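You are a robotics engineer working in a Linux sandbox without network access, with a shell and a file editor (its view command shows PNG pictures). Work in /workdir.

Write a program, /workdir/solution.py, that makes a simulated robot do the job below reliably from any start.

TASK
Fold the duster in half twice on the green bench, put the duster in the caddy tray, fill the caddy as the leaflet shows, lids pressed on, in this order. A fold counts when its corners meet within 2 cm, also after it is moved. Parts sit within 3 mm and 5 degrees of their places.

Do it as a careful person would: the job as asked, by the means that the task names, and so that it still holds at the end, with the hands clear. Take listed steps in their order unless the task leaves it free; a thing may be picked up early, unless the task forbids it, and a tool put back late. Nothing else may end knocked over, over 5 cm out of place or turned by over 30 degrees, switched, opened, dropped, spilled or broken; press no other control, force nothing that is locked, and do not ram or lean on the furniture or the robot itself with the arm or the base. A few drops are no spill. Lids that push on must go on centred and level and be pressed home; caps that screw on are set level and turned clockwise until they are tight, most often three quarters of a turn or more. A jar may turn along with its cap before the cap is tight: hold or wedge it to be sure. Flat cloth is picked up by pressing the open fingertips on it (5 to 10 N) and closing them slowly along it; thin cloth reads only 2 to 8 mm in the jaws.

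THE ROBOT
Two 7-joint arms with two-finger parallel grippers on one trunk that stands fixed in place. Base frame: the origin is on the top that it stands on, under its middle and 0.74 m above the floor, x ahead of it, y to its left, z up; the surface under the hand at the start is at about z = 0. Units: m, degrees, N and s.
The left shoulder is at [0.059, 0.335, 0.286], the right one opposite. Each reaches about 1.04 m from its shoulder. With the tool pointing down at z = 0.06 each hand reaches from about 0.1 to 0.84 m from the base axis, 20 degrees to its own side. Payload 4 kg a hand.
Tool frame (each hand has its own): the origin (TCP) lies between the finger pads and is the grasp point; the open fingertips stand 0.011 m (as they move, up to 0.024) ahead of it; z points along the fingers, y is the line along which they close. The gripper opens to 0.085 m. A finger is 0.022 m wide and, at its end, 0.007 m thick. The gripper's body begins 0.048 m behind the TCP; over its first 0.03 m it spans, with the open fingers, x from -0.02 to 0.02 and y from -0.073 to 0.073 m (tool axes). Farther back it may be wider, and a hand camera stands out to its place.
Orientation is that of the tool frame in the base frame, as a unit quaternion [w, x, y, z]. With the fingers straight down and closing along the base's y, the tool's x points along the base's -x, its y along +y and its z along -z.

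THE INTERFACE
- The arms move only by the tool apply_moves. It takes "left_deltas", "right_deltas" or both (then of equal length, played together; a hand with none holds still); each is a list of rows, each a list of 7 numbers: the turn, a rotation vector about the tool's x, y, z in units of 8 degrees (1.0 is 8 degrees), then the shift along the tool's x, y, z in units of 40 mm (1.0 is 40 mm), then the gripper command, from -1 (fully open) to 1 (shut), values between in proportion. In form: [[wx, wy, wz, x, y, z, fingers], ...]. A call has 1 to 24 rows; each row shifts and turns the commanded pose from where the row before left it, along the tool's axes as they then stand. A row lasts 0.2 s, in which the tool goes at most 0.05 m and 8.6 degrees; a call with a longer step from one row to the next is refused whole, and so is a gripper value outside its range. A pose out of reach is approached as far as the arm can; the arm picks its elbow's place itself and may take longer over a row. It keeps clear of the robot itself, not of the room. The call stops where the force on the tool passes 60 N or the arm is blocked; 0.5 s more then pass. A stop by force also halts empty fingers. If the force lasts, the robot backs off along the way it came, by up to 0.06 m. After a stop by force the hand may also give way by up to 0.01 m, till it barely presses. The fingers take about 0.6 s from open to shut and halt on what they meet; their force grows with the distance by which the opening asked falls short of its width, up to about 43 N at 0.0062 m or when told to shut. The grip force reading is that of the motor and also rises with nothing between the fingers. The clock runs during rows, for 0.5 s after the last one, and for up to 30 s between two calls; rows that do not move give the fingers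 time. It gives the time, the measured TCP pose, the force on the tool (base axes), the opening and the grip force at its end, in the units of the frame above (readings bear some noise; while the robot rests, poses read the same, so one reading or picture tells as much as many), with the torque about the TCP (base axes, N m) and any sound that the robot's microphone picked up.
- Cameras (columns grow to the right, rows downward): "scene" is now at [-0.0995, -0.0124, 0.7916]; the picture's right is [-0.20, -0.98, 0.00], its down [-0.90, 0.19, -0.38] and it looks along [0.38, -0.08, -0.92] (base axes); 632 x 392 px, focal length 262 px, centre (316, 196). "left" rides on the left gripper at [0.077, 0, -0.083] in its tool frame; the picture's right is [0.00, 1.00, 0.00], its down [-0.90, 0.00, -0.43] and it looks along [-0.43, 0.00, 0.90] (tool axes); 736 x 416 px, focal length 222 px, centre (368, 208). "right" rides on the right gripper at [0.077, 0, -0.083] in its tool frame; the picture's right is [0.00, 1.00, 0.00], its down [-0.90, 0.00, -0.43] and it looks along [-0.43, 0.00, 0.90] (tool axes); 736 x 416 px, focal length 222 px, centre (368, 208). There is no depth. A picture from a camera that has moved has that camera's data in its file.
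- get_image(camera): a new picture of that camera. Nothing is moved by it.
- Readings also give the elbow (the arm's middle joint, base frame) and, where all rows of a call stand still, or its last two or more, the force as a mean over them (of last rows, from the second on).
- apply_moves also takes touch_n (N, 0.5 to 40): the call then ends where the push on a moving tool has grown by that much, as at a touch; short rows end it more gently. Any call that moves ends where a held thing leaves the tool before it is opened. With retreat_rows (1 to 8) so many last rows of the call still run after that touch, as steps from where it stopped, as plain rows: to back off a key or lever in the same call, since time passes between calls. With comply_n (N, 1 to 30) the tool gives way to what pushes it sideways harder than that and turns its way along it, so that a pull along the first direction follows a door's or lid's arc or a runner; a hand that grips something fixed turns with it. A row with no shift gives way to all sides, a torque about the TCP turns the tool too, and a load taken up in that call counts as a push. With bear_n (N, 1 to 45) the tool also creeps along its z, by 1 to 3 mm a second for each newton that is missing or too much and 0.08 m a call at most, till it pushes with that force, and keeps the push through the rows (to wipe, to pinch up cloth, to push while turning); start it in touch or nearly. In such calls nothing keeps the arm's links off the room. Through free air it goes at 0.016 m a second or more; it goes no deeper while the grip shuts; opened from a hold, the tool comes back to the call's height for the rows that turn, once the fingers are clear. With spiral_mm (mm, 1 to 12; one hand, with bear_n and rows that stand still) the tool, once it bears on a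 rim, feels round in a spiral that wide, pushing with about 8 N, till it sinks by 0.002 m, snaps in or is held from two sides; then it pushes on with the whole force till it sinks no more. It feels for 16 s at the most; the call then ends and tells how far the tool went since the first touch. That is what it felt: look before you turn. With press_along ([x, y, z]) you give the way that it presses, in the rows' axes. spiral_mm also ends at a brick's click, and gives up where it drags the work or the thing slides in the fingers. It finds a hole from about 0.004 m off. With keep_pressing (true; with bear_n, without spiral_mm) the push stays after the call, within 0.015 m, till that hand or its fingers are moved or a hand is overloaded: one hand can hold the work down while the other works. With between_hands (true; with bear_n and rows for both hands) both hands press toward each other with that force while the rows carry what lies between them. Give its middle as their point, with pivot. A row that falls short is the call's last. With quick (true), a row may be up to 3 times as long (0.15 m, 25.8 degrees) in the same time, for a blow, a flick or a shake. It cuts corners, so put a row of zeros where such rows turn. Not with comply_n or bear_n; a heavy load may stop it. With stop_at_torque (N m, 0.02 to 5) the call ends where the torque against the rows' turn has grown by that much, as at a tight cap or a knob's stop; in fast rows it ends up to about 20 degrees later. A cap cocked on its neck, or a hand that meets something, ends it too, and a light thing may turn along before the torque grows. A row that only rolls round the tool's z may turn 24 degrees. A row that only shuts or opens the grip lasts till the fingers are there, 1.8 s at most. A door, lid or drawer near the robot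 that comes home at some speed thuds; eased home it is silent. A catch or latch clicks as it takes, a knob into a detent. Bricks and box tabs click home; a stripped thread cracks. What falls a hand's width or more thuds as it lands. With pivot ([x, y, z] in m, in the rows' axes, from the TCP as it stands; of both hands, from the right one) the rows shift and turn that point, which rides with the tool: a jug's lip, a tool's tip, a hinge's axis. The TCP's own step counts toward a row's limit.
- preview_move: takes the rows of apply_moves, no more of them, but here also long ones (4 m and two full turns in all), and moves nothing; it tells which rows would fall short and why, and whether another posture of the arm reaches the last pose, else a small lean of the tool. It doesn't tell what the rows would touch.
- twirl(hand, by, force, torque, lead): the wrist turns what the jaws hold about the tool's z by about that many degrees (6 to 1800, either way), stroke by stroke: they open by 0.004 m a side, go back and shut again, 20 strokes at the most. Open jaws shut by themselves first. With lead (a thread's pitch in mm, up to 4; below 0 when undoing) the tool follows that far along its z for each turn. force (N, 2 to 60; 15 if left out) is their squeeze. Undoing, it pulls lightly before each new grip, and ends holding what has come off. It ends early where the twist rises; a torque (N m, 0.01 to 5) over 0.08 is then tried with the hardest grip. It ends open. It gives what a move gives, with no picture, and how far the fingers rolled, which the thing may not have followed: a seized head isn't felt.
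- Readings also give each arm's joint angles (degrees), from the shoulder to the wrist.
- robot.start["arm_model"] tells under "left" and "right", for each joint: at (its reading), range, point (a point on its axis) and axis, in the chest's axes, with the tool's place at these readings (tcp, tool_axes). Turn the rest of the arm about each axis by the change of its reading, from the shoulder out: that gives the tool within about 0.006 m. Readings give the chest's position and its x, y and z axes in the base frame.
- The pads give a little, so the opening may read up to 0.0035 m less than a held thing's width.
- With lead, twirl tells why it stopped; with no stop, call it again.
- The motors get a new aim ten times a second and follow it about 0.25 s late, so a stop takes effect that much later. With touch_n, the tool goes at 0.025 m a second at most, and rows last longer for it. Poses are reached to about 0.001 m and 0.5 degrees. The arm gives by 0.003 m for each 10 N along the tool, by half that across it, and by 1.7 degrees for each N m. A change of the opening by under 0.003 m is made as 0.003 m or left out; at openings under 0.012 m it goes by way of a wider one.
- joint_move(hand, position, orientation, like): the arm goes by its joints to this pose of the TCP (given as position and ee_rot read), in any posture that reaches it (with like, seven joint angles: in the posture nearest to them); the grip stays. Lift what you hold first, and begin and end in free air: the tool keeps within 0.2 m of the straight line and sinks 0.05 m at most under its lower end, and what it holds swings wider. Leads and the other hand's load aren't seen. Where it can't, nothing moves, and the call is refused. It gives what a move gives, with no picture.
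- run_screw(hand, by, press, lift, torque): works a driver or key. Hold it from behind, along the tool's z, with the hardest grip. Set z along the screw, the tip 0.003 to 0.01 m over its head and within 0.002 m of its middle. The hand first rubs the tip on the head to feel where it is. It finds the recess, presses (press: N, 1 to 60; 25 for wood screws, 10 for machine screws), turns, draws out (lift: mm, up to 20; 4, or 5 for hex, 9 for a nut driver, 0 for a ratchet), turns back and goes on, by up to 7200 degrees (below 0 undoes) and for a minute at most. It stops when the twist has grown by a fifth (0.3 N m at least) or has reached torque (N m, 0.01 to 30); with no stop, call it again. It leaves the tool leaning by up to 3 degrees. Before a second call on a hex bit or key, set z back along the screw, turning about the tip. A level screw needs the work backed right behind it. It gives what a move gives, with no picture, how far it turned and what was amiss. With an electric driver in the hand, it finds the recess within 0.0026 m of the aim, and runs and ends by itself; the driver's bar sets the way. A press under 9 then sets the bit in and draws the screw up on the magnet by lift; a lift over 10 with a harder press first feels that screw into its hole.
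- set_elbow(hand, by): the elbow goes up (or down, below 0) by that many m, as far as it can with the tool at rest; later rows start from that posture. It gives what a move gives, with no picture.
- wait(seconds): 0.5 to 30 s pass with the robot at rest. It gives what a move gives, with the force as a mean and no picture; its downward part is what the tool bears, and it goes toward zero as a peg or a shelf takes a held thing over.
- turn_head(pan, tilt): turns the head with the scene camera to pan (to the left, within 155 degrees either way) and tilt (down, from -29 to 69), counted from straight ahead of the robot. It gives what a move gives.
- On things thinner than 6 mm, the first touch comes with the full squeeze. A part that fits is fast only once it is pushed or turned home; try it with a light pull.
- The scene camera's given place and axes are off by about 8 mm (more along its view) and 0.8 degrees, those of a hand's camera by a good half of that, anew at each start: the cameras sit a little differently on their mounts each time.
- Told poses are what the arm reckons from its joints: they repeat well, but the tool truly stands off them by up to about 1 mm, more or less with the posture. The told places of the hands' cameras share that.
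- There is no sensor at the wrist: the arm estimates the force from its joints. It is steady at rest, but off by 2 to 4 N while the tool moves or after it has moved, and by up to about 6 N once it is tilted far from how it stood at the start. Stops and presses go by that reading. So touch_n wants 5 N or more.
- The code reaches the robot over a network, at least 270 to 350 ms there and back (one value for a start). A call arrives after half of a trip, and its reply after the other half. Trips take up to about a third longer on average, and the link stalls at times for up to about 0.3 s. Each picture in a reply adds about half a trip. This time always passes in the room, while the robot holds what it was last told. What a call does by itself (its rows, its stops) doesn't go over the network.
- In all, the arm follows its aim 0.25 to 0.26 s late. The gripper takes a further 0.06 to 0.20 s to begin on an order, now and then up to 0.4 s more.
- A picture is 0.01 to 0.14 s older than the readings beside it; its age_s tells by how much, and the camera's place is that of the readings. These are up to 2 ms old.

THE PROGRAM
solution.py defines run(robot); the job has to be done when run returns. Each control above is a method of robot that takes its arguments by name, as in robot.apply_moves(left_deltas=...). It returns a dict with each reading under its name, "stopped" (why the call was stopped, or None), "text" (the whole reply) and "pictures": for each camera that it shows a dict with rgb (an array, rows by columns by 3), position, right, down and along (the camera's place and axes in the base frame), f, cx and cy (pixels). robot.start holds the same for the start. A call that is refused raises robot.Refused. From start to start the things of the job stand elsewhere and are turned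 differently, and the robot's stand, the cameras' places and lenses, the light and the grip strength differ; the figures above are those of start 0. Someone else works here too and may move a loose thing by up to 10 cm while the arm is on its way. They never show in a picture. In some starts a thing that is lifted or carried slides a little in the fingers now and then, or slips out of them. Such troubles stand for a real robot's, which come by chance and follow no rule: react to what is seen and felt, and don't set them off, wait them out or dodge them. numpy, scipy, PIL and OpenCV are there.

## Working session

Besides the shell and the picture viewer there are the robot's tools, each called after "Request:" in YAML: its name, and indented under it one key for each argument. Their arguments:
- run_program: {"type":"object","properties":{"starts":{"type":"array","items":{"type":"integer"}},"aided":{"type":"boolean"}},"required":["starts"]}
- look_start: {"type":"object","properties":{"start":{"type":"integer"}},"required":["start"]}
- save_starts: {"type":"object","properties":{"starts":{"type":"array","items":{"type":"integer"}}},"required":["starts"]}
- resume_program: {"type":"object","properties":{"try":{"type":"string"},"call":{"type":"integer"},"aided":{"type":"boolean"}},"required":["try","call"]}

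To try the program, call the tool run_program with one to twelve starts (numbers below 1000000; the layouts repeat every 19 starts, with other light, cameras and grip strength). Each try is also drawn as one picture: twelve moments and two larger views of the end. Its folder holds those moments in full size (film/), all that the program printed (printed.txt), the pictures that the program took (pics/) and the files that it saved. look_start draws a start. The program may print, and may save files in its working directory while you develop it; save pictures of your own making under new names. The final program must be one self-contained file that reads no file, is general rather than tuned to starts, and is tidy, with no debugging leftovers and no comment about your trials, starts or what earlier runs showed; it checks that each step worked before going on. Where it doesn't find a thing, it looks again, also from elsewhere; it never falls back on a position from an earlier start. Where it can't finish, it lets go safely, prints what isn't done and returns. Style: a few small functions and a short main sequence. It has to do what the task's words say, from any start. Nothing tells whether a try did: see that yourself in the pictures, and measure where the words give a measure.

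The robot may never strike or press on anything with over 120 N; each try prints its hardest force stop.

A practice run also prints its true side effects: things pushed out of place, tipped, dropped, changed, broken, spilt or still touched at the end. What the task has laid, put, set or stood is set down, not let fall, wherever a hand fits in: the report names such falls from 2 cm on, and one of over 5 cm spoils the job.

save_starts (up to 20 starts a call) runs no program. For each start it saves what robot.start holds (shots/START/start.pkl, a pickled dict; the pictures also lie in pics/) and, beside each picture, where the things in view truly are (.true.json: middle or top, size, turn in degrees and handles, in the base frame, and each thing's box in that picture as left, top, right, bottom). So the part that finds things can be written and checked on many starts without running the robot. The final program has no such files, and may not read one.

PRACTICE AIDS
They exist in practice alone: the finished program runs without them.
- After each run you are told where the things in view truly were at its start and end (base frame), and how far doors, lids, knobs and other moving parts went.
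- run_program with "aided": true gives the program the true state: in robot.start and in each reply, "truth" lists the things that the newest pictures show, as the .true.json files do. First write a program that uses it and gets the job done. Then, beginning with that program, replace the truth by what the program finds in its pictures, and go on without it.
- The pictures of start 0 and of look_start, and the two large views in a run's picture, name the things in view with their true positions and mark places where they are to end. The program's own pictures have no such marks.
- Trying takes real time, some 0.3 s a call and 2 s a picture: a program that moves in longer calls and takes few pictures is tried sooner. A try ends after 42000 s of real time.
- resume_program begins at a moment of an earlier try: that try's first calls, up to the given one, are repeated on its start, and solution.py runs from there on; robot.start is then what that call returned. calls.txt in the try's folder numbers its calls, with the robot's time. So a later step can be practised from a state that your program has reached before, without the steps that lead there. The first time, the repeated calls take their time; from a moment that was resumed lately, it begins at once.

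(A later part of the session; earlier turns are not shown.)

View /workdir/runs/043_start447/film.png

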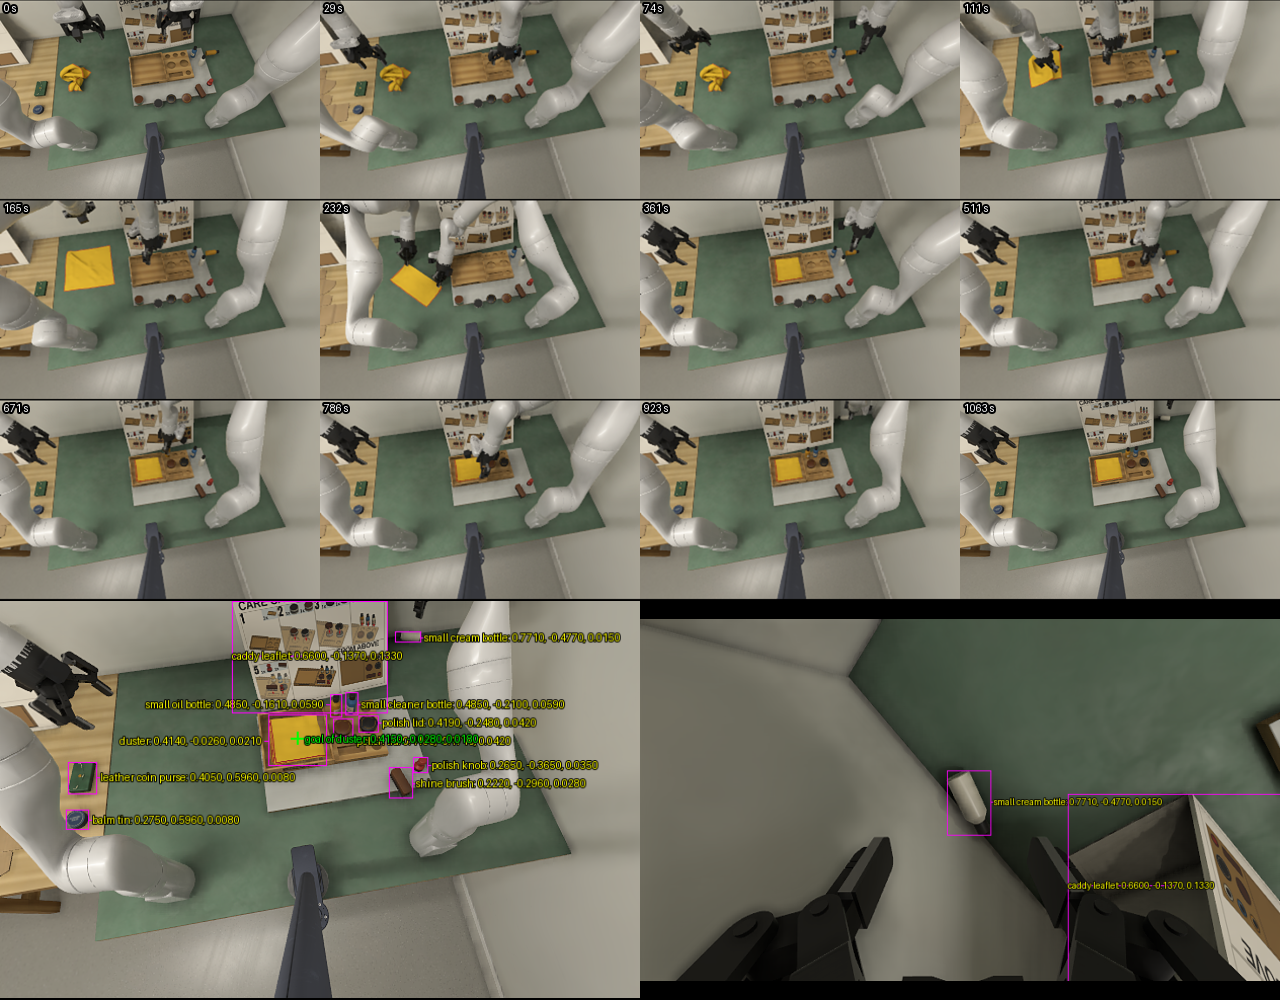

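```bash
cd /workdir && cat src/55_parts.py src/30_rig.py; for s in 442 447 443 437; do echo == $s; grep -n "left the tool" runs/043_start$s/calls.txt | cut -c1-260; done; sed -n 1,5p runs/043_start442/calls.txt | cut -c1-300; cat dev/t_replan.py
```

```text
# ---------------------------------------------------------------- the parts, and finding them

ALL_ROUND = range(0, 360, 15)


@dataclass(eq=False)
class Part:
    """A part with its frame in the middle of its foot, z up when it stands as in the leaflet."""
    name: str
    shape: Shape
    colour: str                 # the colour that gives it away
    home: np.ndarray            # its place on the caddy
    holds: list                 # where the fingers may take it: height, width and turns about its axis
    lying: float = 90           # its tilt when it lies on its side
    frame: np.ndarray = None    # where it was last seen

    @property
    def height(self):
        return self.shape.solids[0].heights[-1]

    @property
    def size(self):
        return np.ptp(self.shape.hull, axis=0).max()

    @property
    def round(self):
        return not self.shape.solids[0].core.any()

    def middle(self, frame):
        return apply(frame, Z * self.height / 2)

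    def seated(self, caddy, leeway=1.0):
        """Whether it was last seen in its place."""
        return (self.frame is not None and angle_between(self.frame[:3, 2], Z) < 5 * leeway
                and norm(self.middle(self.frame) - self.middle(caddy @ self.home)) < 0.0035 * leeway)


def tin(colour, y):
    profile = [(0, 0, METAL), (25, 0, METAL), (25, 27, METAL), (23.4, 27, colour), (0, 27)]
    return Part(colour + " tin", Shape(Solid(profile)), colour, pose((0.003, y, 0.018)), [(0.021, 0.05, ALL_ROUND), (0.007, 0.05, ALL_ROUND)])


def lid(colour, y):
    profile = [(0, 0, colour), (27.5, 0, colour), (27.5, 7.9, colour), (27.2, 8.5, colour), (21.1, 9.4, GOLD), (19.4, 9.5, colour), (0, 9.8)]
    return Part(colour + " lid", Shape(Solid(profile)), colour, pose((0.003, y, 0.037)),
                [(height, 0.055, ALL_ROUND) for height in (0.006, 0.0075, 0.002)])


def bottle(name, colour, y):
    profile = [(0, 0, colour), (15, 0, colour), (15, 18, colour + " or cream"), (15, 43, colour), (15, 56, colour),
               (8.5, 65, "black"), (9, 65.5, "black"), (9, 82, "black"), (0, 82)]
    return Part(name + " bottle", Shape(Solid(profile)), colour, pose((0.070, y, 0.018)),
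                [(0.044, 0.03, ALL_ROUND), (0.012, 0.03, ALL_ROUND), (0.074, 0.018, ALL_ROUND)])


def leaflet_parts():
    """The parts in the order of the leaflet's steps, with the places that it shows."""
    knob = [(0, 0, "black"), (15, 0, "black"), (15, 9.5, "red"), (15, 14, "red"), (8, 19, "red"), (8, 27, "red"),
            (11.4, 37, "red"), (10.5, 42, "red"), (7, 46, "red"), (0, 46)]
    brush = [(0, 0, "black"), (3.5, 0, "black"), (3, 17, "brown"), (5, 17.1, "brown"), (5, 29.3, "brown"),
             (4, 30.5, "brown"), (0, 30.5)]
    return [tin("black", -0.142), tin("brown", -0.064), lid("black", -0.142), lid("brown", -0.064),
            bottle("oil", "amber", -0.055), bottle("cleaner", "blue", -0.103), bottle("cream", "cream", -0.151),
            Part("brush", Shape(Solid(brush, core=(34.2, 8.5))), "brown", pose((-0.066, -0.078, 0.018), turn(Z, 90)),
                 [(0.023, 0.028, (0, 180)), (0.023, 0.08, (90, 270)), (0.01, 0.024, (0, 180))], 87),
            Part("knob", Shape(Solid(knob)), "red", pose((-0.066, -0.152, 0.018)),
                 [(0.036, 0.0228, ALL_ROUND), (0.009, 0.03, ALL_ROUND)], 97)]


def ground(rig, points):
    """Height of what a loose thing would rest on below these points."""
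    heights = np.zeros(points.shape[:-1])
    for solids, frame in (([BOARD], rig.room.board), (BODY, rig.room.caddy)):
        local = apply(inv(frame), points)
        for solid in solids:
            over = (np.abs(local[..., :2] - solid.at[:2]) < solid.core).all(axis=-1)
            heights[over] = min(solid.heights[-1], 0.028)
    return heights


def rested(rig, part, middles, turns):
    """Poses with these turns that touch the ground below these middles."""
    frames = np.tile(np.eye(4), (len(middles), 1, 1))
    frames[:, :3, :3] = turns.as_matrix()
    frames[:, :3, 3] = middles - frames[:, :3, 2] * part.height / 2
    points = apply(frames, part.shape.hull[::3])
    frames[:, 2, 3] += (ground(rig, points) - points[..., 2]).max(axis=1)
    return frames


def settled(rig, part, frame):
    """The pose in which the part truly rests, if this one is close to it; else None."""
    tilt = angle_between(frame[:3, 2], Z)
    rest = min((0, part.lying, 180), key=lambda rest: abs(rest - tilt))
    exact = about(part.middle(frame), pose((0, 0, 0), turn(np.cross(Z, frame[:3, 2]) + 1e-9, rest - tilt))) @ frame
    drop = apply(exact, part.shape.hull)[:, 2].min() - ground(rig, part.middle(frame)[None])[0]
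    return shifted(exact, -drop * Z) if abs(rest - tilt) < 7 and abs(drop) < 0.005 else None


def guesses(rig, part, pictures, spot):
    """The two ways to rest near a spot that suit the pictures' colours best."""
    rng, count, best = np.random.default_rng(0), 400, []
    for tilts in ((0, 0, 20), (90, 90, 90, 75, 105, 180)):
        angles = np.c_[rng.uniform(0, 360, count), rng.choice(tilts, count), rng.choice([0, 180] if tilts[0] else range(0, 360, 30), count)]
        frames = rested(rig, part, spot + rng.normal(0, 0.011, (count, 3)), Rotation.from_euler("ZXZ", angles, degrees=True))
        for shift, twist in ((0.005, 0.2), (0.003, 0.13), (0.002, 0.08), (0.001, 0.04), (0, 0)):
            top = frames[np.argsort(-likeness(part.shape, frames, pictures))[:10 if shift > 0.002 else 3]]
            frames = top.repeat(90 // len(top), axis=0)
            frames = np.r_[top, rested(rig, part, frames[:, :3, 3] + frames[:, :3, 2] * part.height / 2 + rng.normal(0, shift, (90, 3)),
                                       Rotation.from_rotvec(rng.normal(0, twist, (90, 3))) * Rotation.from_matrix(frames[:, :3, :3]))]
        best.append(top[0])
    return best


def refine(part, frame, pictures, spreads=(0.005,) * 3 + (0.2,) * 3, reaches=(5, 4, 3, 3, 2, 2)):
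    """Fit a pose to the edges in the pictures. Also gives how well edges and colours then agree, 1 at best."""
    def moved(values):
        return about(part.middle(frame), nudge(values)) @ frame

    values, borne = fit_edges([(part.shape, p) for p in pictures], lambda v: [moved(v)] * len(pictures), spreads, reaches)
    colours = (likeness(part.shape, moved(values)[None], pictures)[0] + 1) / 2
    odds = 0.7 if moved(values)[2, 2] < -0.5 else 1    # a bare underside has few edges to get wrong
    return moved(values), odds * colours * borne[:, 0].sum() / (borne[:, 1].sum() + 10)


def spots_of(rig, colour, pictures):
    """Places over the bench that look this colour from all sides."""
    grid = np.stack(np.meshgrid(np.arange(0.06, 0.76, 0.007), np.arange(-0.57, 0.62, 0.007) + rig.room.board[1, 3], (0.015, 0.025, 0.04)), -1)
    grid = grid.reshape(-1, 3)
    grid = grid[rig.room.distance(grid) > 0.002]
    cells = [p.cells(p.project(grid)) for p in pictures]
    seen = np.array([p.free[c] for p, c in zip(pictures, cells)])
    votes = (seen * [cv2.blur(p.chance(colour), (5, 5))[c] for p, c in zip(pictures, cells)]).sum(axis=0) / (seen.sum(axis=0) + 0.7)
    spots = []
    while len(spots) < 9 and votes.max() > 0.22:
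        near = (norm((grid - grid[votes.argmax()])[:, :2]) < 0.025) & (votes > 0.7 * votes.max())
        spots.append(grid[near].mean(axis=0))
        votes[norm((grid - spots[-1])[:, :2]) < 0.035] = 0
    return spots


def find_parts(rig, parts, pictures):
    """Set the frames of the parts that the pictures show, and forget those of the rest. The first may be at home."""
    spots = {colour: spots_of(rig, colour, pictures) for colour in {part.colour for part in parts}}
    found = [(parts[0], *refine(parts[0], rig.room.caddy @ parts[0].home, pictures, (0.002,) * 3 + (0.05,) * 3))]
    home = found[0][1]
    for part in parts:
        part.frame = None
        frames = np.array([frame for spot in spots[part.colour] for frame in guesses(rig, part, pictures, spot)]).reshape(-1, 4, 4)
        found += [(part, *refine(part, frame, pictures)) for frame in frames[likeness(part.shape, frames, pictures) > -0.25]]
    for part, frame, quality in sorted(found, key=lambda f: -f[2]):
        taken = [other.middle(other.frame) for other in rig.parts if other.frame is not None and frame is not home]
        if part.frame is None and quality > 0.25 and all(norm(part.middle(frame) - middle) > 0.027 for middle in taken):
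            part.frame = frame
    return found


class Rig:
    """The robot with what it knows of its surroundings: it plans, moves and looks."""

    def __init__(self, robot):
        self.robot, self.state = robot, robot.start
        self.arms = {h: Arm(robot.start["arm_model"][h], robot.start["chest position"]) for h in HANDS}
        self.opening = dict.fromkeys(HANDS, FULL_OPEN)      # the opening last asked for
        self.mount = {}                                     # corrections before and after a camera's told place
        self.white = {}                                     # each camera's white balance
        self.room, self.parts, self.heard = None, [], []

    def tool(self, hand):
        w, x, y, z = self.state[hand + "_ee_rot"]
        return pose(self.state[hand + "_position"], Rotation.from_quat([x, y, z, w]).as_matrix())

    def joints(self, hand):
        return np.radians(self.state[hand + "_joint angles"])

    def width(self, hand):
        return self.state[hand + "_grip_width"]

    def force(self, hand):
        return np.array(self.state[hand + "_wrist_force"])

    # planning

    def body(self, hand, q):
        tool, points, _ = self.arms[hand].forward(q)
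        return arm_balls(points[:, [1, 3, 5]], tool, hand_balls(self.opening[hand]))

    def gaps(self, centres, radii, ignore=()):
        """Smallest gap from sets of balls to the room and the loose things."""
        distances = [self.room.distance(centres)]
        for part in self.parts:
            if part.frame is not None and part not in ignore:
                distances.append(part.shape.solids[0].distance(apply(inv(part.frame), centres)))
        return (np.min(distances, axis=0) - radii).min(axis=-1)

    def own_gaps(self, centres, radii):
        """Smallest gap from an arm to both shoulder columns and to itself."""
        columns = np.array([self.arms[h].points[1] - Z * z for h in HANDS for z in np.arange(0, 0.29, 0.04)])
        return np.minimum(ball_gap(centres[:, 11:], radii[11:], columns, np.full(len(columns), 0.056)),
                          ball_gap(centres[:, 21:], radii[21:], centres[:, :7], np.full(7, 0.055)))

    def clearance(self, hand, q, ignore=()):
        """Smallest gap to the room, the loose things and the robot itself, per posture. Parts or hands may be ignored."""
        centres, radii = self.body(hand, q)
        gaps, other = [self.gaps(centres, radii, ignore), self.own_gaps(centres, radii)], HANDS[hand == "left"]
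        if other not in ignore:
            gaps.append(ball_gap(centres, radii + 0.01, *self.body(other, self.joints(other)[None])))
        return np.min(gaps, axis=0)

    def stances(self, holds, square):
        """Poses for a series of holds, each of which gives per hand the place of the shut fingertips, yaw, lean and roll.

        As far as reach and room demand, a hand leans and rolls further, by the same all through; a square hand only leans.
        Also gives the worst shortfall, in metres."""
        hands, shut = list(holds[0]), hand_balls(0.02)[hand_balls(0.02)[:, 2] < -0.015]

        def poses(extra):
            return [np.array([pose(tip, downward(yaw, lean + more[0], roll + more[1])) @ pose(-Z * fingertip(0))
                              for tip, yaw, lean, roll in (hold[hand] for hold in holds)])
                    for hand, more in zip(hands, extra.reshape(-1, 2) * [1, not square])]

        def shortfalls(extra):
            bodies, short = [], []
            for hand, tools in zip(hands, poses(extra)):
                joints = self.arms[hand].elbow_up(tools)
                centres, radii = arm_balls(joints, tools, shut)
                span = norm(joints[:, 2] - joints[:, 0])
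                short += [span - 0.68, 0.31 - span, 0.012 - (self.room.distance(centres) - radii).min(axis=1)]
                bodies += [centres, radii]
            return np.maximum(short + ([0.03 - ball_gap(*bodies)] if len(hands) > 1 else []), 0).ravel()

        extra = optimize.least_squares(lambda x: np.r_[x, 5000 * shortfalls(x)], np.zeros(2 * len(hands)), max_nfev=40).x
        return [dict(zip(hands, frames)) for frames in zip(*poses(extra))], shortfalls(extra).max()

    def follow(self, hand, q, rows, gap, ignore=()):
        """Trace rows from each posture; gives the postures on the way and the joint slack (below 0: no good)."""
        arm, trace, fine = self.arms[hand], [q], np.ones(len(q), bool)
        for frame in rows[1:]:
            q = q.copy()
            if fine.any():
                q[fine], fine[fine] = arm.solve(frame, q[fine], 6)
            fine &= np.abs(q - trace[-1]).max(axis=1) < 0.45
            trace.append(q)
        trace, ramp = np.stack(trace, axis=1), 0.003 * (np.arange(len(rows)) - 2)
        slack = np.where(fine, arm.slack(trace[:, 1:]).min(axis=1), -1)
        for i in np.flatnonzero(slack > 0):
            gaps = self.clearance(hand, trace[i], ignore)
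            if (gaps < np.minimum(gap, np.minimum(gaps[0] + ramp, max(gaps[-1], 0.007) + ramp[::-1]))).any():
                slack[i] = -1
        return trace, slack

    def traces(self, hand, rows, ignore=()):
        """The ways in which the arm can play these rows, best first, and their merits."""
        arm, q = self.arms[hand], self.arms[hand].postures(rows[0])
        q = q[(arm.slack(q) > 0) & (self.clearance(hand, q, ignore) > 0.002)] if len(q) else q
        if len(q) == 0:
            return q[:, None], []
        trace, slack = self.follow(hand, q, rows, -0.002, ignore)
        elbows = arm.forward(trace.reshape(-1, 7))[1][:, 3].reshape(len(q), -1, 3)
        merit = (np.minimum(slack, 20) + 40 * elbows[:, 0, 2] + 400 * self.room.distance(elbows).min(axis=1).clip(max=0.125)
                 - 3 * np.abs(q - self.joints(hand)).max(axis=1))
        order = [i for i in np.argsort(-merit) if slack[i] > 0]
        return trace[order], merit[order]

    def way(self, hand, frames, ignore=()):
        """A clear way to the first pose, in a posture from which straight moves lead through the others, or None.

        It has three parts: straight legs, postures to swing through, and straight legs again."""
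        here, q, work = self.tool(hand), self.joints(hand)[None], rough_rows(frames)[0]
        for top in (0, 0.1, 0.135, 0.17, 0.22):
            legs = [raised(here, top), raised(frames[0], top), frames[0]]
            trace, slack = self.follow(hand, q, rough_rows([here, *legs])[0], 0.012)
            if slack[0] > 0 and self.follow(hand, trace[:, -1], work, -0.002, ignore)[1][0] > 2:
                return legs, [], []
        for start, end in ((0.15, 0.15), (0.15, 0), (0, 0.15), (0.25, 0.15)):
            trace, slack = self.follow(hand, q, rough_rows([here, raised(here, start)])[0], 0.012)
            goals = self.traces(hand, rough_rows([raised(frames[0], end), *frames])[0], ignore)[0][:, 0]
            if (slack[0] > 0 or start == 0) and (swings := self.swing_route(hand, trace[0, -1], goals)):
                return [raised(here, start)], swings, [raised(frames[0], end), frames[0]]
        return None

    def paired_postures(self, paths):
        """Postures from which both arms can play their paths together without meeting."""
        options = [self.traces(h, rows, ignore=HANDS) for h, rows in zip(HANDS, rough_rows(*(paths[h] for h in HANDS)))]
        bodies = [[self.body(h, trace[::2]) for trace in traces[:20]] for h, (traces, _) in zip(HANDS, options)]
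        best, chosen = -np.inf, None
        for (i, left), (j, right) in itertools.product(*map(enumerate, bodies)):
            merit = options[0][1][i] + options[1][1][j]
            if merit + 30 > best and (gap := ball_gap(*left, *right).min()) > 0.012 and merit + min(500 * gap, 30) > best:
                best, chosen = merit + min(500 * gap, 30), {"left": options[0][0][i, 0], "right": options[1][0][j, 0]}
        return chosen

    def swing_route(self, hand, q, goals):
        """Postures, joined by clear joint moves, that lead from one to any of the goal postures."""
        if len(goals) == 0:
            return None
        arm, rng = self.arms[hand], np.random.default_rng(1)
        gaps = [self.clearance(hand, p[None])[0] for p in (q, goals[0])]

        def clear(a, b, margin):
            path = np.linspace(a, b, 3 + int(np.abs(b - a).max() / 0.06))
            away = np.minimum(np.abs(path - q).max(axis=1), np.abs(path[:, None] - np.array(goals)).max(axis=2).min(axis=1))
            return (self.clearance(hand, path) > np.minimum(margin, min(gaps) - 0.004 + 0.1 * away)).all()

        for goal in goals[:8]:
            if clear(q, goal, 0.025):
                return [goal]
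        for margin in (0.025, 0.008):
            trees = [[q]], [[goal] for goal in goals[:8]]    # routes that lead away from either end
            for attempt in range(500):
                middle = q + rng.random() * (goals[attempt % len(goals[:8])] - q) + np.radians([0, -15, 0, 0, 0, 0, 0])
                via = np.clip(middle + rng.normal(0, 0.15 + attempt / 700, 7), arm.low + 0.2, arm.high - 0.2)
                if self.clearance(hand, via[None])[0] > margin:
                    nearest = [sorted(tree, key=lambda route: len(route) + 2 * norm(route[-1] - via))[:2] for tree in trees]
                    out, back = (next((route + [via] for route in routes if clear(route[-1], via, margin)), None) for routes in nearest)
                    if out and back:
                        return out[1:-1] + back[::-1]
                    if out or back:
                        trees[not out].append(out or back)
        return None

    # moving

    def command(self, hand):
        return 1 - 2 * self.opening[hand] / FULL_OPEN

    def play(self, rows, **options):
        """Run rows, and make sure that nothing cut them short but a touch or a seat that they felt for."""
        for first in range(0, len(next(iter(rows.values()))), 24):
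            self.state = self.robot.apply_moves(
                **{h + "_deltas": np.asarray(r, float)[first:first + 24].tolist() for h, r in rows.items()}, **options)
            self.heard.append(str(self.state.get("heard")))
            stop = self.state["stopped"] or next((f"{k}: {v}" for k, v in self.state.items() if "out of reach" in k), None)
            if stop and ("as much as was asked" in stop or "it sank" in stop):
                return True
            if stop:
                raise (Slipped if "left the tool" in stop else Trouble)(stop)
        return False

    def glide(self, paths, speed=0.15, spin=30, **options):
        """Move hands together along straight legs, starting and ending gently. Tells whether a touch ended it."""
        frames = spaced([np.array([self.tool(h), *p]) for h, p in paths.items()], speed, spin, ease="touch_n" not in options)
        rows = {}
        for hand, path in zip(paths, frames):
            steps = inv(path[:-1]) @ path[1:]
            rows[hand] = np.c_[Rotation.from_matrix(steps[:, :3, :3]).as_rotvec(degrees=True) / 8, steps[:, :3, 3] / 0.04,
                               np.full(len(steps), self.command(hand))]
        return self.play(rows, **options)

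    def jaws(self, openings, rows=1, **options):
        """Bring the fingers to these openings, spread over so many rows."""
        moves = {}
        for hand, opening in openings.items():
            before = 1 - 2 * min(self.width(hand), FULL_OPEN) / FULL_OPEN
            self.opening[hand] = opening
            moves[hand] = np.c_[np.zeros((rows, 6)), np.linspace(before, self.command(hand), rows + 1)[1:].clip(-1, 1)]
        self.play(moves, **options)

    def swing(self, hand, goal):
        """Go to a posture by the joints, in pieces short enough to stay near the straight line."""
        q = self.joints(hand)
        tools = self.arms[hand].forward(np.linspace(q, goal, 15))[0]
        line = np.linspace(tools[0, :3, 3], tools[-1, :3, 3], 15)
        if norm(tools[:, :3, 3] - line).max() > 0.14 or tools[:, 2, 3].min() < line[:, 2].min() - 0.035:
            self.swing(hand, (q + goal) / 2)
            return self.swing(hand, goal)
        x, y, z, w = Rotation.from_matrix(tools[-1, :3, :3]).as_quat().tolist()
        try:
            self.state = self.robot.joint_move(hand=hand, position=tools[-1, :3, 3].tolist(), orientation=[w, x, y, z],
                                               like=np.degrees(goal).tolist())
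        except self.robot.Refused as refusal:
            raise Trouble(f"joint move refused: {refusal}") from None
        if self.state["stopped"]:
            raise Trouble(self.state["stopped"])

    def go(self, hand, way):
        before, swings, after = way
        if len(before) and np.abs(np.array(before) - self.tool(hand)).max() > 0.002:
            self.glide({hand: before}, 0.2, 40)
        for q in swings:
            self.swing(hand, q)
        if len(after):
            self.glide({hand: after}, 0.2, 40)

    def travel(self, hand, *frames, ignore=()):
        """Go through free air to the first pose, ready to go on through the others."""
        if not (way := self.way(hand, frames, ignore)):
            raise NoRoom(f"the {hand} arm has no clear way to {frames[0][:3, 3].round(2)}")
        self.go(hand, way)

    def line_up(self, paths):
        """Bring one hand or both to the start of their paths."""
        if len(paths) == 1:
            return self.travel(*paths, *next(iter(paths.values())))
        goals = self.paired_postures(paths)
        for hand in HANDS:
            if not goals or not (swings := self.swing_route(hand, self.joints(hand), [goals[hand]])):
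                raise NoRoom("the arms cannot work together there")
            self.go(hand, ([], swings, paths[hand][:1]))

    def settle(self, hand, frame, within=0.0005):
        """Take out what is left of the error after a move."""
        for _ in range(3):
            error = inv(self.tool(hand)) @ frame
            if norm(error[:3, 3]) < within and Rotation.from_matrix(error[:3, :3]).magnitude() < 12 * within:
                return
            self.glide({hand: [frame]}, 0.05, 15)


== 442
== 447
== 443
== 437
1 0.2 s get_image
2 1.4 s get_image
3 3.5 s apply_moves
4 7.3 s joint_move
5 8.5 s apply_moves
# t_replan.py RUNDIR CALL : replay to the plan_move at that call and save the rig's state
import sys,os,glob,pickle,types,cv2,numpy as np,tempfile; sys.path.insert(0,'/workdir/dev')
run,call=os.path.abspath(sys.argv[1]),int(sys.argv[2]); sys.argv=sys.argv[:1]
from replay import *
os.chdir(tempfile.mkdtemp()); m=types.ModuleType('sol'); sys.modules['sol']=m; ns=m.__dict__; exec(open(run+'/solution.py').read(),ns)
pm=ns['plan_move']
def pm2(rig,part):
    if rig.robot.n>=call:
        pickle.dump(dict(start=rig.robot.start,state={k:v for k,v in rig.state.items() if k!='pictures'},room=(rig.room.board,rig.room.caddy,rig.room.leaflet),frames=[p.frame for p in rig.parts],k=rig.parts.index(part),opening=rig.opening),open(f'/workdir/dev/dumps/plan_{os.path.basename(run)}_{call}.pk','wb')); raise Done
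    return pm(rig,part)
ns.update(plan_move=pm2,print=lambda *a,**k:None)
try: ns['run'](Replay(run))
except Done: pass
```

View /workdir/runs/043_start442/film.png

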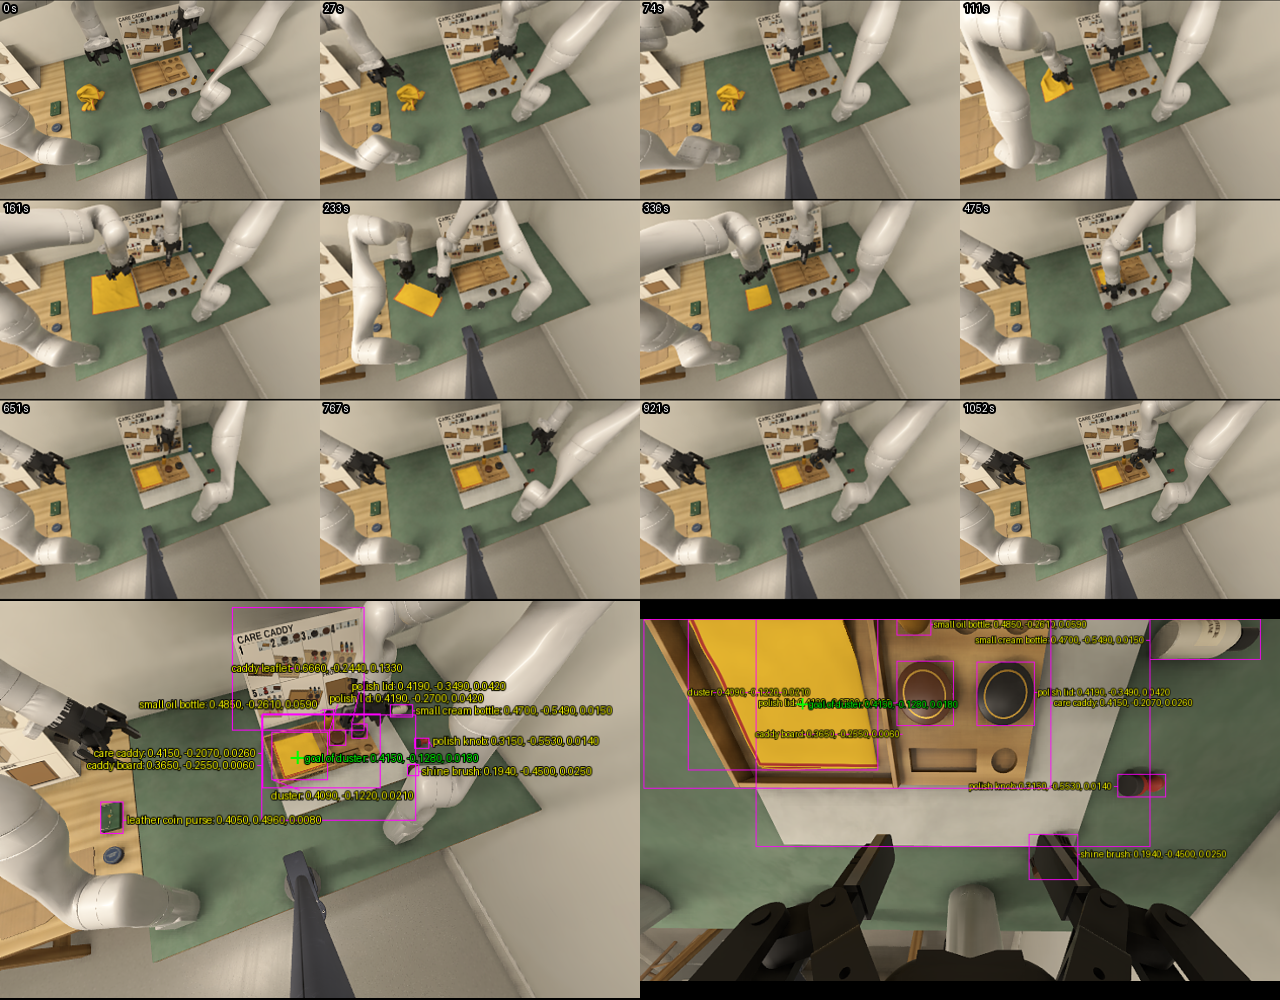

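```bash
cd /workdir && cat src/50_caddy.py src/20_arm.py; cat dev/t_plan.py; ls dev/dumps | head -30; ls runs/043_start442/pics | tail -12
```

```text
# ---------------------------------------------------------------- the caddy, and the cameras' true places

def block(xs, ys, zs, colour):
    profile = [(0, zs[0], colour), (0.01, zs[0], colour), (0.01, zs[1], colour), (0, zs[1])]
    return Solid(profile, (np.ptp(xs) / 2, np.ptp(ys) / 2), (np.mean(xs), np.mean(ys), 0))


def pocket(x, y, radius, core=(0, 0)):
    return Solid([(0, 27.9, "shadow"), (radius, 27.9, "shadow"), (radius, 28, "shadow"), (0, 28)], core, (x, y, 0))


BODY = block((-98, 98), (-22, 180), (12, 40), WOOD), block((-98, 98), (-180, -22), (12, 28), WOOD)
BOARD = block((-210, 110), (-283, 187), (0, 12), "grey")
POCKETS = [pocket(70, -55, 15.5), pocket(70, -103, 15.5), pocket(70, -151, 15.5), pocket(3, -64, 25.5),
           pocket(3, -142, 25.5), pocket(-66, -152, 15.5), pocket(-66, -78, 0.01, (14.5, 40.5))]
CADDY = Shape(*BODY, *POCKETS)
STATION = Shape(*BODY, BOARD, block((-270, 125), (-350, 250), (-1, 0), "green"), count=500)
CAMERA = (0.077, 0, -0.083)


def slide(values):
    return nudge(np.r_[values[:2], 0, 0, 0, values[2]])


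def search_station(pictures, middle, reach, step):
    """Rough pose of the caddy on its board, within reach of a point."""
    steps = np.arange(-reach, reach + step, step)
    frames = np.array([pose(np.add(middle, (x, y, 0))) for x in steps for y in steps])
    scores = likeness(STATION, frames, pictures)
    if scores.max() < 0.15:
        raise Trouble("the caddy is not in view")
    return frames[scores.argmax()]


def find_leaflet(room, pictures):
    """Narrow down where the leaflet stands: where its foot hides the green bench."""
    ys = np.arange(-0.4, 0.35, 0.005)
    points = apply(room.board, [[(0.17, y, z) for z in (0.02, 0.03, 0.04)] for y in ys])
    cells = [p.cells(p.project(points)) for p in pictures]
    green = sum(p.free[c] * (2 * p.chance("green")[c] - 1) for p, c in zip(pictures, cells)).mean(axis=1).clip(-1, 1)
    middle = min(ys[42:-42], key=lambda y: green[np.abs(ys - y) < 0.21].sum())
    if green[np.abs(ys - middle) < 0.21].mean() < -0.6:
        room.leaflet = middle - 0.225, middle + 0.225


def calibrate(rig, hand, pictures, tools, doubt):
    """Find how a hand's camera truly sits, from views of caddy and board taken with the hand turned different ways."""
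    drift = pose(np.mean([apply(tool, CAMERA) - p.camera[:3, 3] for p, tool in zip(pictures, tools)], axis=0))
    shape, caddy = Shape(*BODY, *POCKETS, BOARD), rig.room.caddy
    values, borne = fit_edges(
        [(shape, p) for p in pictures],
        lambda v: [p.camera @ inv(drift @ p.camera @ nudge(v[3:])) @ caddy @ slide(v) for p in pictures],
        [doubt, doubt, doubt, 0.005, 0.005, 0.01, 0.008, 0.008, 0.008], (16, 16, 12, 12, 9, 9, 6, 6, 4, 4, 3, 2, 2, 2))
    log('  calibrate', hand, (values * 1000).round(1), (borne[:, 0] / borne[:, 1]).round(2))
    if borne[:, 0].sum() < 0.6 * borne[:, 1].sum():
        raise Trouble(f"the caddy is not clearly seen by the {hand} hand")
    rig.mount[hand] = drift, nudge(values[3:])
    rig.room.board = rig.room.caddy = caddy @ slide(values)
    for picture in pictures:
        picture.camera = drift @ picture.camera @ nudge(values[3:])


def without(picture, parts):
    """The picture with what these parts cover left out."""
    rest = copy(picture)
    rest.free = picture.free.copy()
    for part in parts:
        if part.frame is not None:
            outline = picture.project(apply(part.frame, part.shape.hull * [1.06, 1.06, 1]))
            cv2.fillConvexPoly(rest.free, cv2.convexHull(outline.clip(-9000, 9000).astype(np.int32)), 0)
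    return rest


def track_caddy(rig, pictures, doubt=0.002, reaches=(7, 5, 3, 2, 2)):
    """Follow the caddy, which is loose. Tells whether it is still about where it was."""
    values, borne = fit_edges([(CADDY, without(p, rig.parts)) for p in pictures],
                              lambda v: [rig.room.caddy @ slide(v)] * len(pictures), (doubt, doubt, 5 * doubt), reaches)
    log('  caddy', (values * 1000).round(1), borne.sum(axis=0).round().tolist())
    if there := borne[:, 0].sum() > 0.35 * borne[:, 1].sum():
        rig.room.caddy = rig.room.caddy @ slide(values)
    return there


# ---------------------------------------------------------------- the arms and the room

FULL_OPEN = 0.085


def fingertip(opening):
    """How far the fingertips stand ahead of the TCP."""
    return float(np.interp(opening, [0, 0.02, 0.04, 0.06, 0.075, 0.085], [0.0245, 0.0242, 0.0227, 0.0195, 0.0153, 0.011]))


def hand_balls(opening):
    """The gripper and its camera as balls (x, y, z, radius) in the tool frame."""
    half, tip = opening / 2, fingertip(opening)
    finger = [(x, half + 0.004 + 0.12 * back, tip - 0.004 - back, 0.004 + 0.12 * back)
              for back in (0, 0.008, 0.017, 0.027) for x in (-0.007 + 0.12 * back, 0.007 - 0.12 * back)]
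    finger += [(0, half + 0.014, tip - 0.045, 0.015), (0, 0.034 + half / 2, tip - 0.07, 0.017),
               (0, 0.05, -0.078, 0.02), (0.05, 0.028, -0.16, 0.032), (0.085, 0.01, -0.09, 0.027)]
    finger = np.array(finger)
    return np.vstack([finger, finger * [1, -1, 1, 1], [(0, 0, -0.085, 0.039), (0, 0, -0.125, 0.042)]])


class Arm:
    """Kinematics of one arm; every method takes whole batches of joint angles."""

    def __init__(self, model, chest):
        self.zero = np.radians(model["at"])
        self.low, self.high = np.radians(model["range"]).T
        self.points, self.axes = np.add(model["point"], chest), unit(model["axis"])
        self.tool = pose(np.add(model["tcp"], chest), Rotation.from_matrix(np.transpose(model["tool_axes"])).as_matrix())
        self.twists = np.zeros((7, 4, 4))
        self.twists[:, :3, :3] = np.cross(np.eye(3), self.axes[:, None])
        self.twists[:, :3, 3] = np.cross(self.points, self.axes)

    def forward(self, q):
        angle = (q - self.zero)[..., None, None]
        links = np.eye(4) + np.sin(angle) * self.twists + (1 - np.cos(angle)) * (self.twists @ self.twists)
        for i in range(1, 7):
            links[:, i] = links[:, i - 1] @ links[:, i]
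        points = (links[..., :3, :3] @ self.points[..., None])[..., 0] + links[..., :3, 3]
        return links[:, 6] @ self.tool, points, (links[..., :3, :3] @ self.axes[..., None])[..., 0]

    def solve(self, goal, q, rounds):
        """Move the joints as little as possible towards the goal, as the arm itself does."""
        for _ in range(rounds):
            tool, points, axes = self.forward(q)
            twist = Rotation.from_matrix(goal[:3, :3] @ np.swapaxes(tool[:, :3, :3], 1, 2)).as_rotvec()
            error = np.c_[goal[:3, 3] - tool[:, :3, 3], 0.3 * twist]
            if norm(error).max() < 3e-4:
                break
            effect = np.concatenate([np.cross(axes, tool[:, None, :3, 3] - points), 0.3 * axes], axis=2)
            step = (effect @ np.linalg.solve(np.swapaxes(effect, 1, 2) @ effect + 1e-4 * np.eye(6), error[..., None]))[..., 0]
            q = np.clip(q + step / np.maximum(1, np.abs(step).max(1, keepdims=True) / 0.4), self.low, self.high)
        return q, norm(error) < 1e-3

    def postures(self, goal):
        """A spread of elbow-up postures that reach the goal."""
        seeds = np.random.default_rng(0).uniform([-90, 10, -60, 60, -120, -20, -170], [90, 60, 60, 120, 120, 90, 170], (60, 7))
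        q, reached = self.solve(goal, np.radians(seeds), 30)
        return q[reached & (self.forward(q)[1][:, 3, 2] > 0.33)]

    def slack(self, q):
        """Degrees left to the nearest joint stop or to the stretched elbow."""
        left = np.degrees(np.minimum(q - self.low, self.high - q))
        return (left - [8, 5, 8, 3, 8, 5, 8]).min(axis=-1).clip(max=np.degrees(q[..., 3]) - 18)

    def elbow_up(self, tools):
        """Shoulder, elbow and wrist for tool poses, with the elbow as high as it goes."""
        shoulder, wrist = self.points[1], apply(tools, [(0, 0, -0.31)])[:, 0]
        upper, fore = norm(self.points[[3, 5]] - self.points[[1, 3]])
        span, along = norm(wrist - shoulder)[:, None], unit(wrist - shoulder)
        ahead = (upper ** 2 - fore ** 2 + span ** 2) / (2 * span)
        aside = unit(Z - along[:, 2:] * along) * np.sqrt(np.maximum(upper ** 2 - ahead ** 2, 0))
        return np.stack([shoulder + 0 * wrist, shoulder + ahead * along + aside, wrist], axis=1)


def arm_balls(joints, tool, hand):
    """The links from shoulder over elbow to wrist, and the hand, as balls: centres per posture, and radii."""
    ends = np.concatenate([joints, apply(tool, [(0, 0, -0.142)])], axis=1)
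    share = np.linspace(0, 1, 7)[:, None]
    links = [ends[:, k, None] * (1 - share) + ends[:, k + 1, None] * share for k in range(3)]
    radii = np.r_[np.linspace(0.06, 0.072, 7), np.linspace(0.06, 0.046, 7), np.linspace(0.05, 0.045, 7), hand[:, 3]]
    return np.concatenate(links + [apply(tool, hand[:, :3])], axis=1), radii


def box_distance(points, low, high):
    outside = np.maximum(np.subtract(low, points), points - np.asarray(high))
    return norm(np.maximum(outside, 0)) + np.minimum(outside.max(axis=-1), 0)


@dataclass
class Room:
    """The furniture, which stands in a fixed way round the board, and the caddy on that board."""
    board: np.ndarray
    caddy: np.ndarray
    leaflet: tuple = (-0.33, 0.28)    # from where to where along the bench the leaflet may stand

    def distance(self, points):
        p, c = points - self.board[:3, 3], (points - self.caddy[:3, 3]) @ self.caddy[:3, :3]
        boxes = [(p, (0.028, -0.6, 0.66), (0.4, 0.49, 2)),                                                       # wall shelves
                 (p, (0.12, 0.42, 0.60), (0.4, 0.47, 2)), (p, (0.12, -0.44, 0.60), (0.4, -0.39, 2)),             # their brackets
                 (p, (0.14, 0.77, -1), (0.4, 1.3, 0.27)), (p, (-0.2, 0.66, -1), (0.07, 0.75, 0.02)),             # the next table's things
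                 (p, (-0.21, -0.283, -1), (0.11, 0.187, 0.012)), (c, (-0.098, -0.18, -1), (0.098, 0.0, 0.028)),  # board, deck
                 (c, (-0.098, -0.022, -1), (0.098, -0.016, 0.04)), (c, (-0.098, 0.174, -1), (0.098, 0.18, 0.04)),    # tray walls
                 (c, (-0.098, -0.022, -1), (-0.092, 0.18, 0.04)), (c, (0.092, -0.022, -1), (0.098, 0.18, 0.04)),
                 (p, (-1, -1, 0.3), (0.4, -0.56, 2)),                                                            # room for the elbow
                 (points, (-0.2, -0.045, -1), (0.05, 0.045, 1))]                                                 # the head's post
        leaflet = np.maximum(box_distance(p, (0.127, self.leaflet[0], -1), (0.4, self.leaflet[1], 0.27)),
                             (p - [0.127, 0, 0]) @ unit([-0.265, 0, 0.145]))
        return np.min([box_distance(*box) for box in boxes] + [leaflet, 0.37 - p[..., 0], p[..., 1] + 0.578, p[..., 2]], axis=0)


def ball_gap(centres, radii, others, other_radii):
    """Smallest gap between two sets of balls, per posture."""
    square = (centres ** 2).sum(-1)[..., None] + (others ** 2).sum(-1)[..., None, :] - 2 * centres @ np.swapaxes(others, -1, -2)
    return (np.sqrt(np.maximum(square, 0)) - radii[:, None] - other_radii).min(axis=(-1, -2))


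import sys,time,pickle; sys.path.insert(0,'/workdir/dev')
from off import *; from truth_tab import truth
ns=load_src('/workdir/dev/why.py'); globals().update({k:v for k,v in ns.items() if k[:2]!='__'})
FR={s:pickle.load(open(f'/workdir/dev/frames/{s}.pkl','rb'))[0] for s in range(19) if s!=17}
def setup(s):
    f=Fake(ns,s); rig=Rig(f); f.rig=rig; c=level([t for t in truth(s) if t['name']=='care caddy'][0]['centre']); 
    y=[t for t in truth(s) if t['name']=='caddy leaflet'][0]['centre'][1]-c[1]; rig.room=Room(pose(c),pose(c),(y-.225,y+.225))
    rig.glide({h:[pose(np.minimum(level(rig.tool(h)[:3,3],.24),(c[0]+.02,1,1)),downward())] for h in HANDS}); stand_aside(rig)
    for v in SURVEY['right']: rig.travel('right',pose(c+v[:3],downward(*v[3:])))
    rig.parts=leaflet_parts()
    for p in rig.parts:
        F=FR[s][p.name]; T=[t for t in truth(s) if t['name']=='polish '+p.name.split()[-1]]
        if T and (F is None or min(norm(p.middle(F)-t['centre']) for t in T)>.01):
            o=[q for q in rig.parts if q is not p and q.height==p.height][0]; t=max(T,key=lambda t:norm(o.middle(FR[s][o.name])-t['centre'])); F=pose(np.array(t['centre'])*[1,1,0]+.012*Z)
        p.frame=F
    return f,rig,c
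if __name__=='__main__':
  for s in map(int,sys.argv[1:]):
    f,rig,c=setup(s); t0=f.t; o=[]
    for p in rig.parts:
        for k in range(4):
            t=time.time(); tilt=angle_between(p.frame[:3,2],Z); F=p.frame
            try: move,way=plan_move(rig,p)
            except Trouble as e: o.append(f'FAIL {p.name} {p.middle(F).round(3)} {tilt:.0f}'); break
            dt=time.time()-t; t1=f.t; pick,place=p.frame@move.grip,move.goal@move.grip
            rig.jaws({'right':move.opening}); rig.go('right',way); t2=f.t; path=[pick,*carry_path(rig,move,pick),place,move.backed(place)]; p.frame=None
            rig.glide({'right':path}); p.frame=move.goal
            if not move.homeward or dt>4 or t2-t1>10 or angle_between(pick[:3,2],-Z)>25: o.append(f"{p.name.replace(' bottle','')} {dt:.0f}s {tilt:.0f}>{angle_between(move.goal[:3,2],Z):.0f} p{angle_between(pick[:3,2],-Z):.0f}>{angle_between(place[:3,2],-Z):.0f} t{t2-t1:.0f}")
            if move.homeward: break
    print(s,'total',round(f.t-t0),'; '.join(o),flush=True)
029_start45.pkl
029_start54.pkl
036_start266.pkl
036_start269.pkl
036_start272.pkl
036_start275.pkl
036_start278.pkl
036_start279.pkl
036_start280.pkl
036_start281.pkl
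036_start282.pkl
plan_039_start324_211.pk
plan_039_start339_174.pk
418_right.json
418_right.png
424_right.json
424_right.png
427_right.json
427_right.png
431_right.json
431_right.png
433_right.json
433_right.png
435_right.json
435_right.png
```

```bash
cd /workdir && cat dev/off.py dev/why.py | head -120; grep -n get_image runs/043_start442/calls.txt | tail -42 | tr '\n' ';'; python3 - <<'E'
import cv2,glob,numpy as np
fs=sorted(glob.glob('runs/043_start442/pics/*_right.png')); print([f.split('/')[-1][:3] for f in fs][-45:])
E
```

```text
# offline stand-in for the robot: kinematics only
import pickle,glob,sys,numpy as np
sys.path.insert(0,'/workdir/dev')
def load_src(*extra):
    src=''.join(open(f).read() for f in sorted(glob.glob('/workdir/src/*.py')))+open('/workdir/dev/devlib.py').read()+''.join(open(f).read() for f in extra)
    import types
    m=types.ModuleType('__main__'); ns=m.__dict__; exec(compile(src,'/tmp/all.py','exec'),ns); open('/tmp/all.py','w').write(src); return ns
class Fake:
    class Refused(Exception): pass
    def __init__(s,ns,start):
        s.ns=ns; s.start=pickle.load(open(f'/workdir/shots/{start}/start.pkl','rb')); s.st=dict(s.start); s.t=0; s.n=0
        s.arms={h:ns['Arm'](s.start['arm_model'][h],s.start['chest position']) for h in ('left','right')}
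        s.q={h:np.radians(s.start[h+'_joint angles']) for h in s.arms}; s.rig=None; s.verbose=True
    def reply(s):
        st=dict(s.st); st['stopped']=None; s.n+=1
        for h,a in s.arms.items():
            T=a.forward(s.q[h][None])[0][0]; x,y,z,w=s.ns['Rotation'].from_matrix(T[:3,:3]).as_quat()
            st[h+'_position']=T[:3,3].tolist(); st[h+'_ee_rot']=[w,x,y,z]; st[h+'_joint angles']=np.degrees(s.q[h]).round(1).tolist()
        st['time_s']=round(s.t,1); s.st=st; return st
    def apply_moves(s,left_deltas=None,right_deltas=None,**kw):
        R=s.ns['Rotation']; rows={h:r for h,r in (('left',left_deltas),('right',right_deltas)) if r}
        T={h:s.arms[h].forward(s.q[h][None])[0][0] for h in rows}; n=len(next(iter(rows.values()))); worst={h:[1,99,True] for h in rows}; stop=None
        for i in range(n):
            for h in rows:
                r=np.array(rows[h][i]); assert np.linalg.norm(r[:3])*8<=8.6 and np.linalg.norm(r[3:6])*.04<=.05,r
                T[h]=T[h]@s.ns['pose'](r[3:6]*.04,R.from_rotvec(r[:3]*8,degrees=True).as_matrix())
                q,ok=s.arms[h].solve(T[h],s.q[h][None],12); s.q[h]=q[0]; worst[h][2]&=bool(ok[0]); s.st[h+'_grip_width']=(1-r[6])/2*.085
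            s.t+=.2
            if s.rig:
                old=s.rig.state; s.rig.state=s.reply(); s.n-=1
                for h in rows:
                    worst[h][0]=min(worst[h][0],s.rig.clearance(h,s.q[h][None])[0]); worst[h][1]=min(worst[h][1],s.arms[h].slack(s.q[h]))
                s.rig.state=old
            if 'touch_n' in kw and min(t[2,3] for t in T.values())<.026: stop='as much as was asked'; break
        s.t+=.9
        for h,w in worst.items():
            if s.verbose and (w[0]<-.003 or w[1]<0 or not w[2]): print('   !! call',s.n+1,h,'clear',round(w[0],3),'slack',round(w[1],1),'reached',w[2],np.degrees(s.q[h]).round(),T[h][:3,3].round(3))
        r=s.reply(); r['stopped']=stop; return r
    def joint_move(s,hand,position,orientation,like):
        s.t+=np.abs(np.degrees(s.q[hand])-like).max()/22+.9; s.q[hand]=np.radians(like); return s.reply()
    def wait(s,seconds): s.t+=seconds; return s.reply()
    def turn_head(s,**k): return s.reply()
def why(rig,hand,frames):
    arm=rig.arms[hand]
    for k,f in enumerate(frames):
        q=arm.postures(f)
        if not len(q): log('  frame',k,'no IK'); continue
        centres,radii=rig.body(hand,q); other=HANDS[hand=='left']
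        o,orad=rig.body(other,rig.joints(other)[None])
        room=(rig.room.distance(centres)-radii); 
        D=norm(centres[:,:,None]-o[0][None,None])-radii[None,:,None]-orad[None,None]
        i=np.argmax(np.minimum(rig.clearance(hand,q),arm.slack(q)/300))
        a,b=np.unravel_index(D[i].argmin(),D[i].shape)
        log('  frame',k,f[:3,3],'n',len(q),'clear',rig.clearance(hand,q)[i],'slack',arm.slack(q)[i],'room',room[i].min(),int(room[i].argmin()),'other',D[i].min(),int(a),int(b),centres[i,a],o[0,b],np.degrees(q[i]).round())
_travel=Rig.travel
def _tr(self,hand,*frames,**k):
    try: return _travel(self,hand,*frames,**k)
    except Trouble:
        why(self,hand,frames); raise
Rig.travel=_tr
def why_trace(rig,h,rows,alone):
    arm=rig.arms[h]; q=arm.postures(rows[0])
    if not len(q): return log('  ',h,'no IK at start')
    alive=np.ones(len(q),bool)
    for k,f in enumerate(rows):
        m,reached=arm.solve(f,q,6); cl=rig.clearance(h,m,alone); sl=arm.slack(m); jump=np.abs(m-q).max(1)
        ok=alive&reached&(cl>-.002)&(sl>0)&(jump<.45)
        if not ok.any():
            i=np.flatnonzero(alive)[np.argmax(np.minimum(cl,sl/300)[alive])]; c,r=rig.body(h,m[i][None]); room=rig.room.distance(c[0])-r
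            return log('  ',h,'dies at row',k,'of',len(rows),f[:3,3],'alive',alive.sum(),'reached',reached[i],'clear',cl[i],'room',room.min(),int(room.argmin()),'slack',sl[i],'jump',jump[i],np.degrees(m[i]).round())
        alive,q=ok,m
    log('  ',h,'ok',alive.sum())
_pp=Rig.paired_postures
def _ppw(self,paths):
    r=_pp(self,paths)
    if not r:
        for h,rows in zip(HANDS,rough_rows(*(paths[h] for h in HANDS))): why_trace(self,h,rows,HANDS)
    return r
Rig.paired_postures=_ppw
def here_why(rig):
    for h in HANDS:
        q=rig.joints(h)[None]; c,r=rig.body(h,q); room=rig.room.distance(c[0])-r
        log('  HERE',h,np.degrees(q[0]).round(),'clear',rig.clearance(h,q)[0],'room',room.min(),int(room.argmin()),c[0,room.argmin()],'own',rig.own_gaps(c,r)[0],'slack',rig.arms[h].slack(q)[0])
_why=why
def why(rig,*a): here_why(rig); _why(rig,*a)
_sr=Rig.swing_route
def _srw(self,hand,q,goals):
    r=_sr(self,hand,q,goals)
    if not r and len(goals): log('  no swing',hand,np.degrees(goals[0]).round(),self.clearance(hand,np.linspace(q,goals[0],12)).round(3)); here_why(self)
    return r
Rig.swing_route=_srw
215:215 516.8 s get_image;222:222 527.6 s get_image;225:225 534.9 s get_image;230:230 545.0 s get_image;237:237 555.7 s get_image;245:245 573.4 s get_image;250:250 583.4 s get_image;257:257 594.0 s get_image;266:266 615.7 s get_image;271:271 628.3 s get_image;277:277 638.9 s get_image;280:280 655.9 s get_image;291:291 683.1 s get_image;293:293 686.1 s get_image;297:297 702.9 s get_image;299:299 706.9 s get_image;301:301 711.7 s get_image;307:307 735.7 s get_image;310:310 752.8 s get_image;313:313 768.9 s get_image;315:315 773.0 s get_image;317:317 777.7 s get_image;323:323 802.3 s get_image;326:326 819.5 s get_image;329:329 835.8 s get_image;331:331 839.9 s get_image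;333:333 844.6 s get_image;339:339 867.5 s get_image;342:342 884.5 s get_image;345:345 900.8 s get_image;347:347 904.9 s get_image;349:349 909.6 s get_image;355:355 931.2 s get_image;358:358 948.2 s get_image;361:361 964.4 s get_image;363:363 968.6 s get_image;365:365 973.2 s get_image;371:371 998.4 s get_image;374:374 1015.8 s get_image;377:377 1031.9 s get_image;379:379 1036.1 s get_image;381:381 1040.8 s get_image;['240', '247', '251', '256', '263', '267', '272', '279', '288', '293', '301', '310', '316', '322', '326', '337', '340', '344', '346', '348', '355', '358', '362', '364', '366', '372', '376', '379', '381', '383', '390', '393', '396', '398', '400', '407', '410', '413', '415', '418', '424', '427', '431', '433', '435']
```

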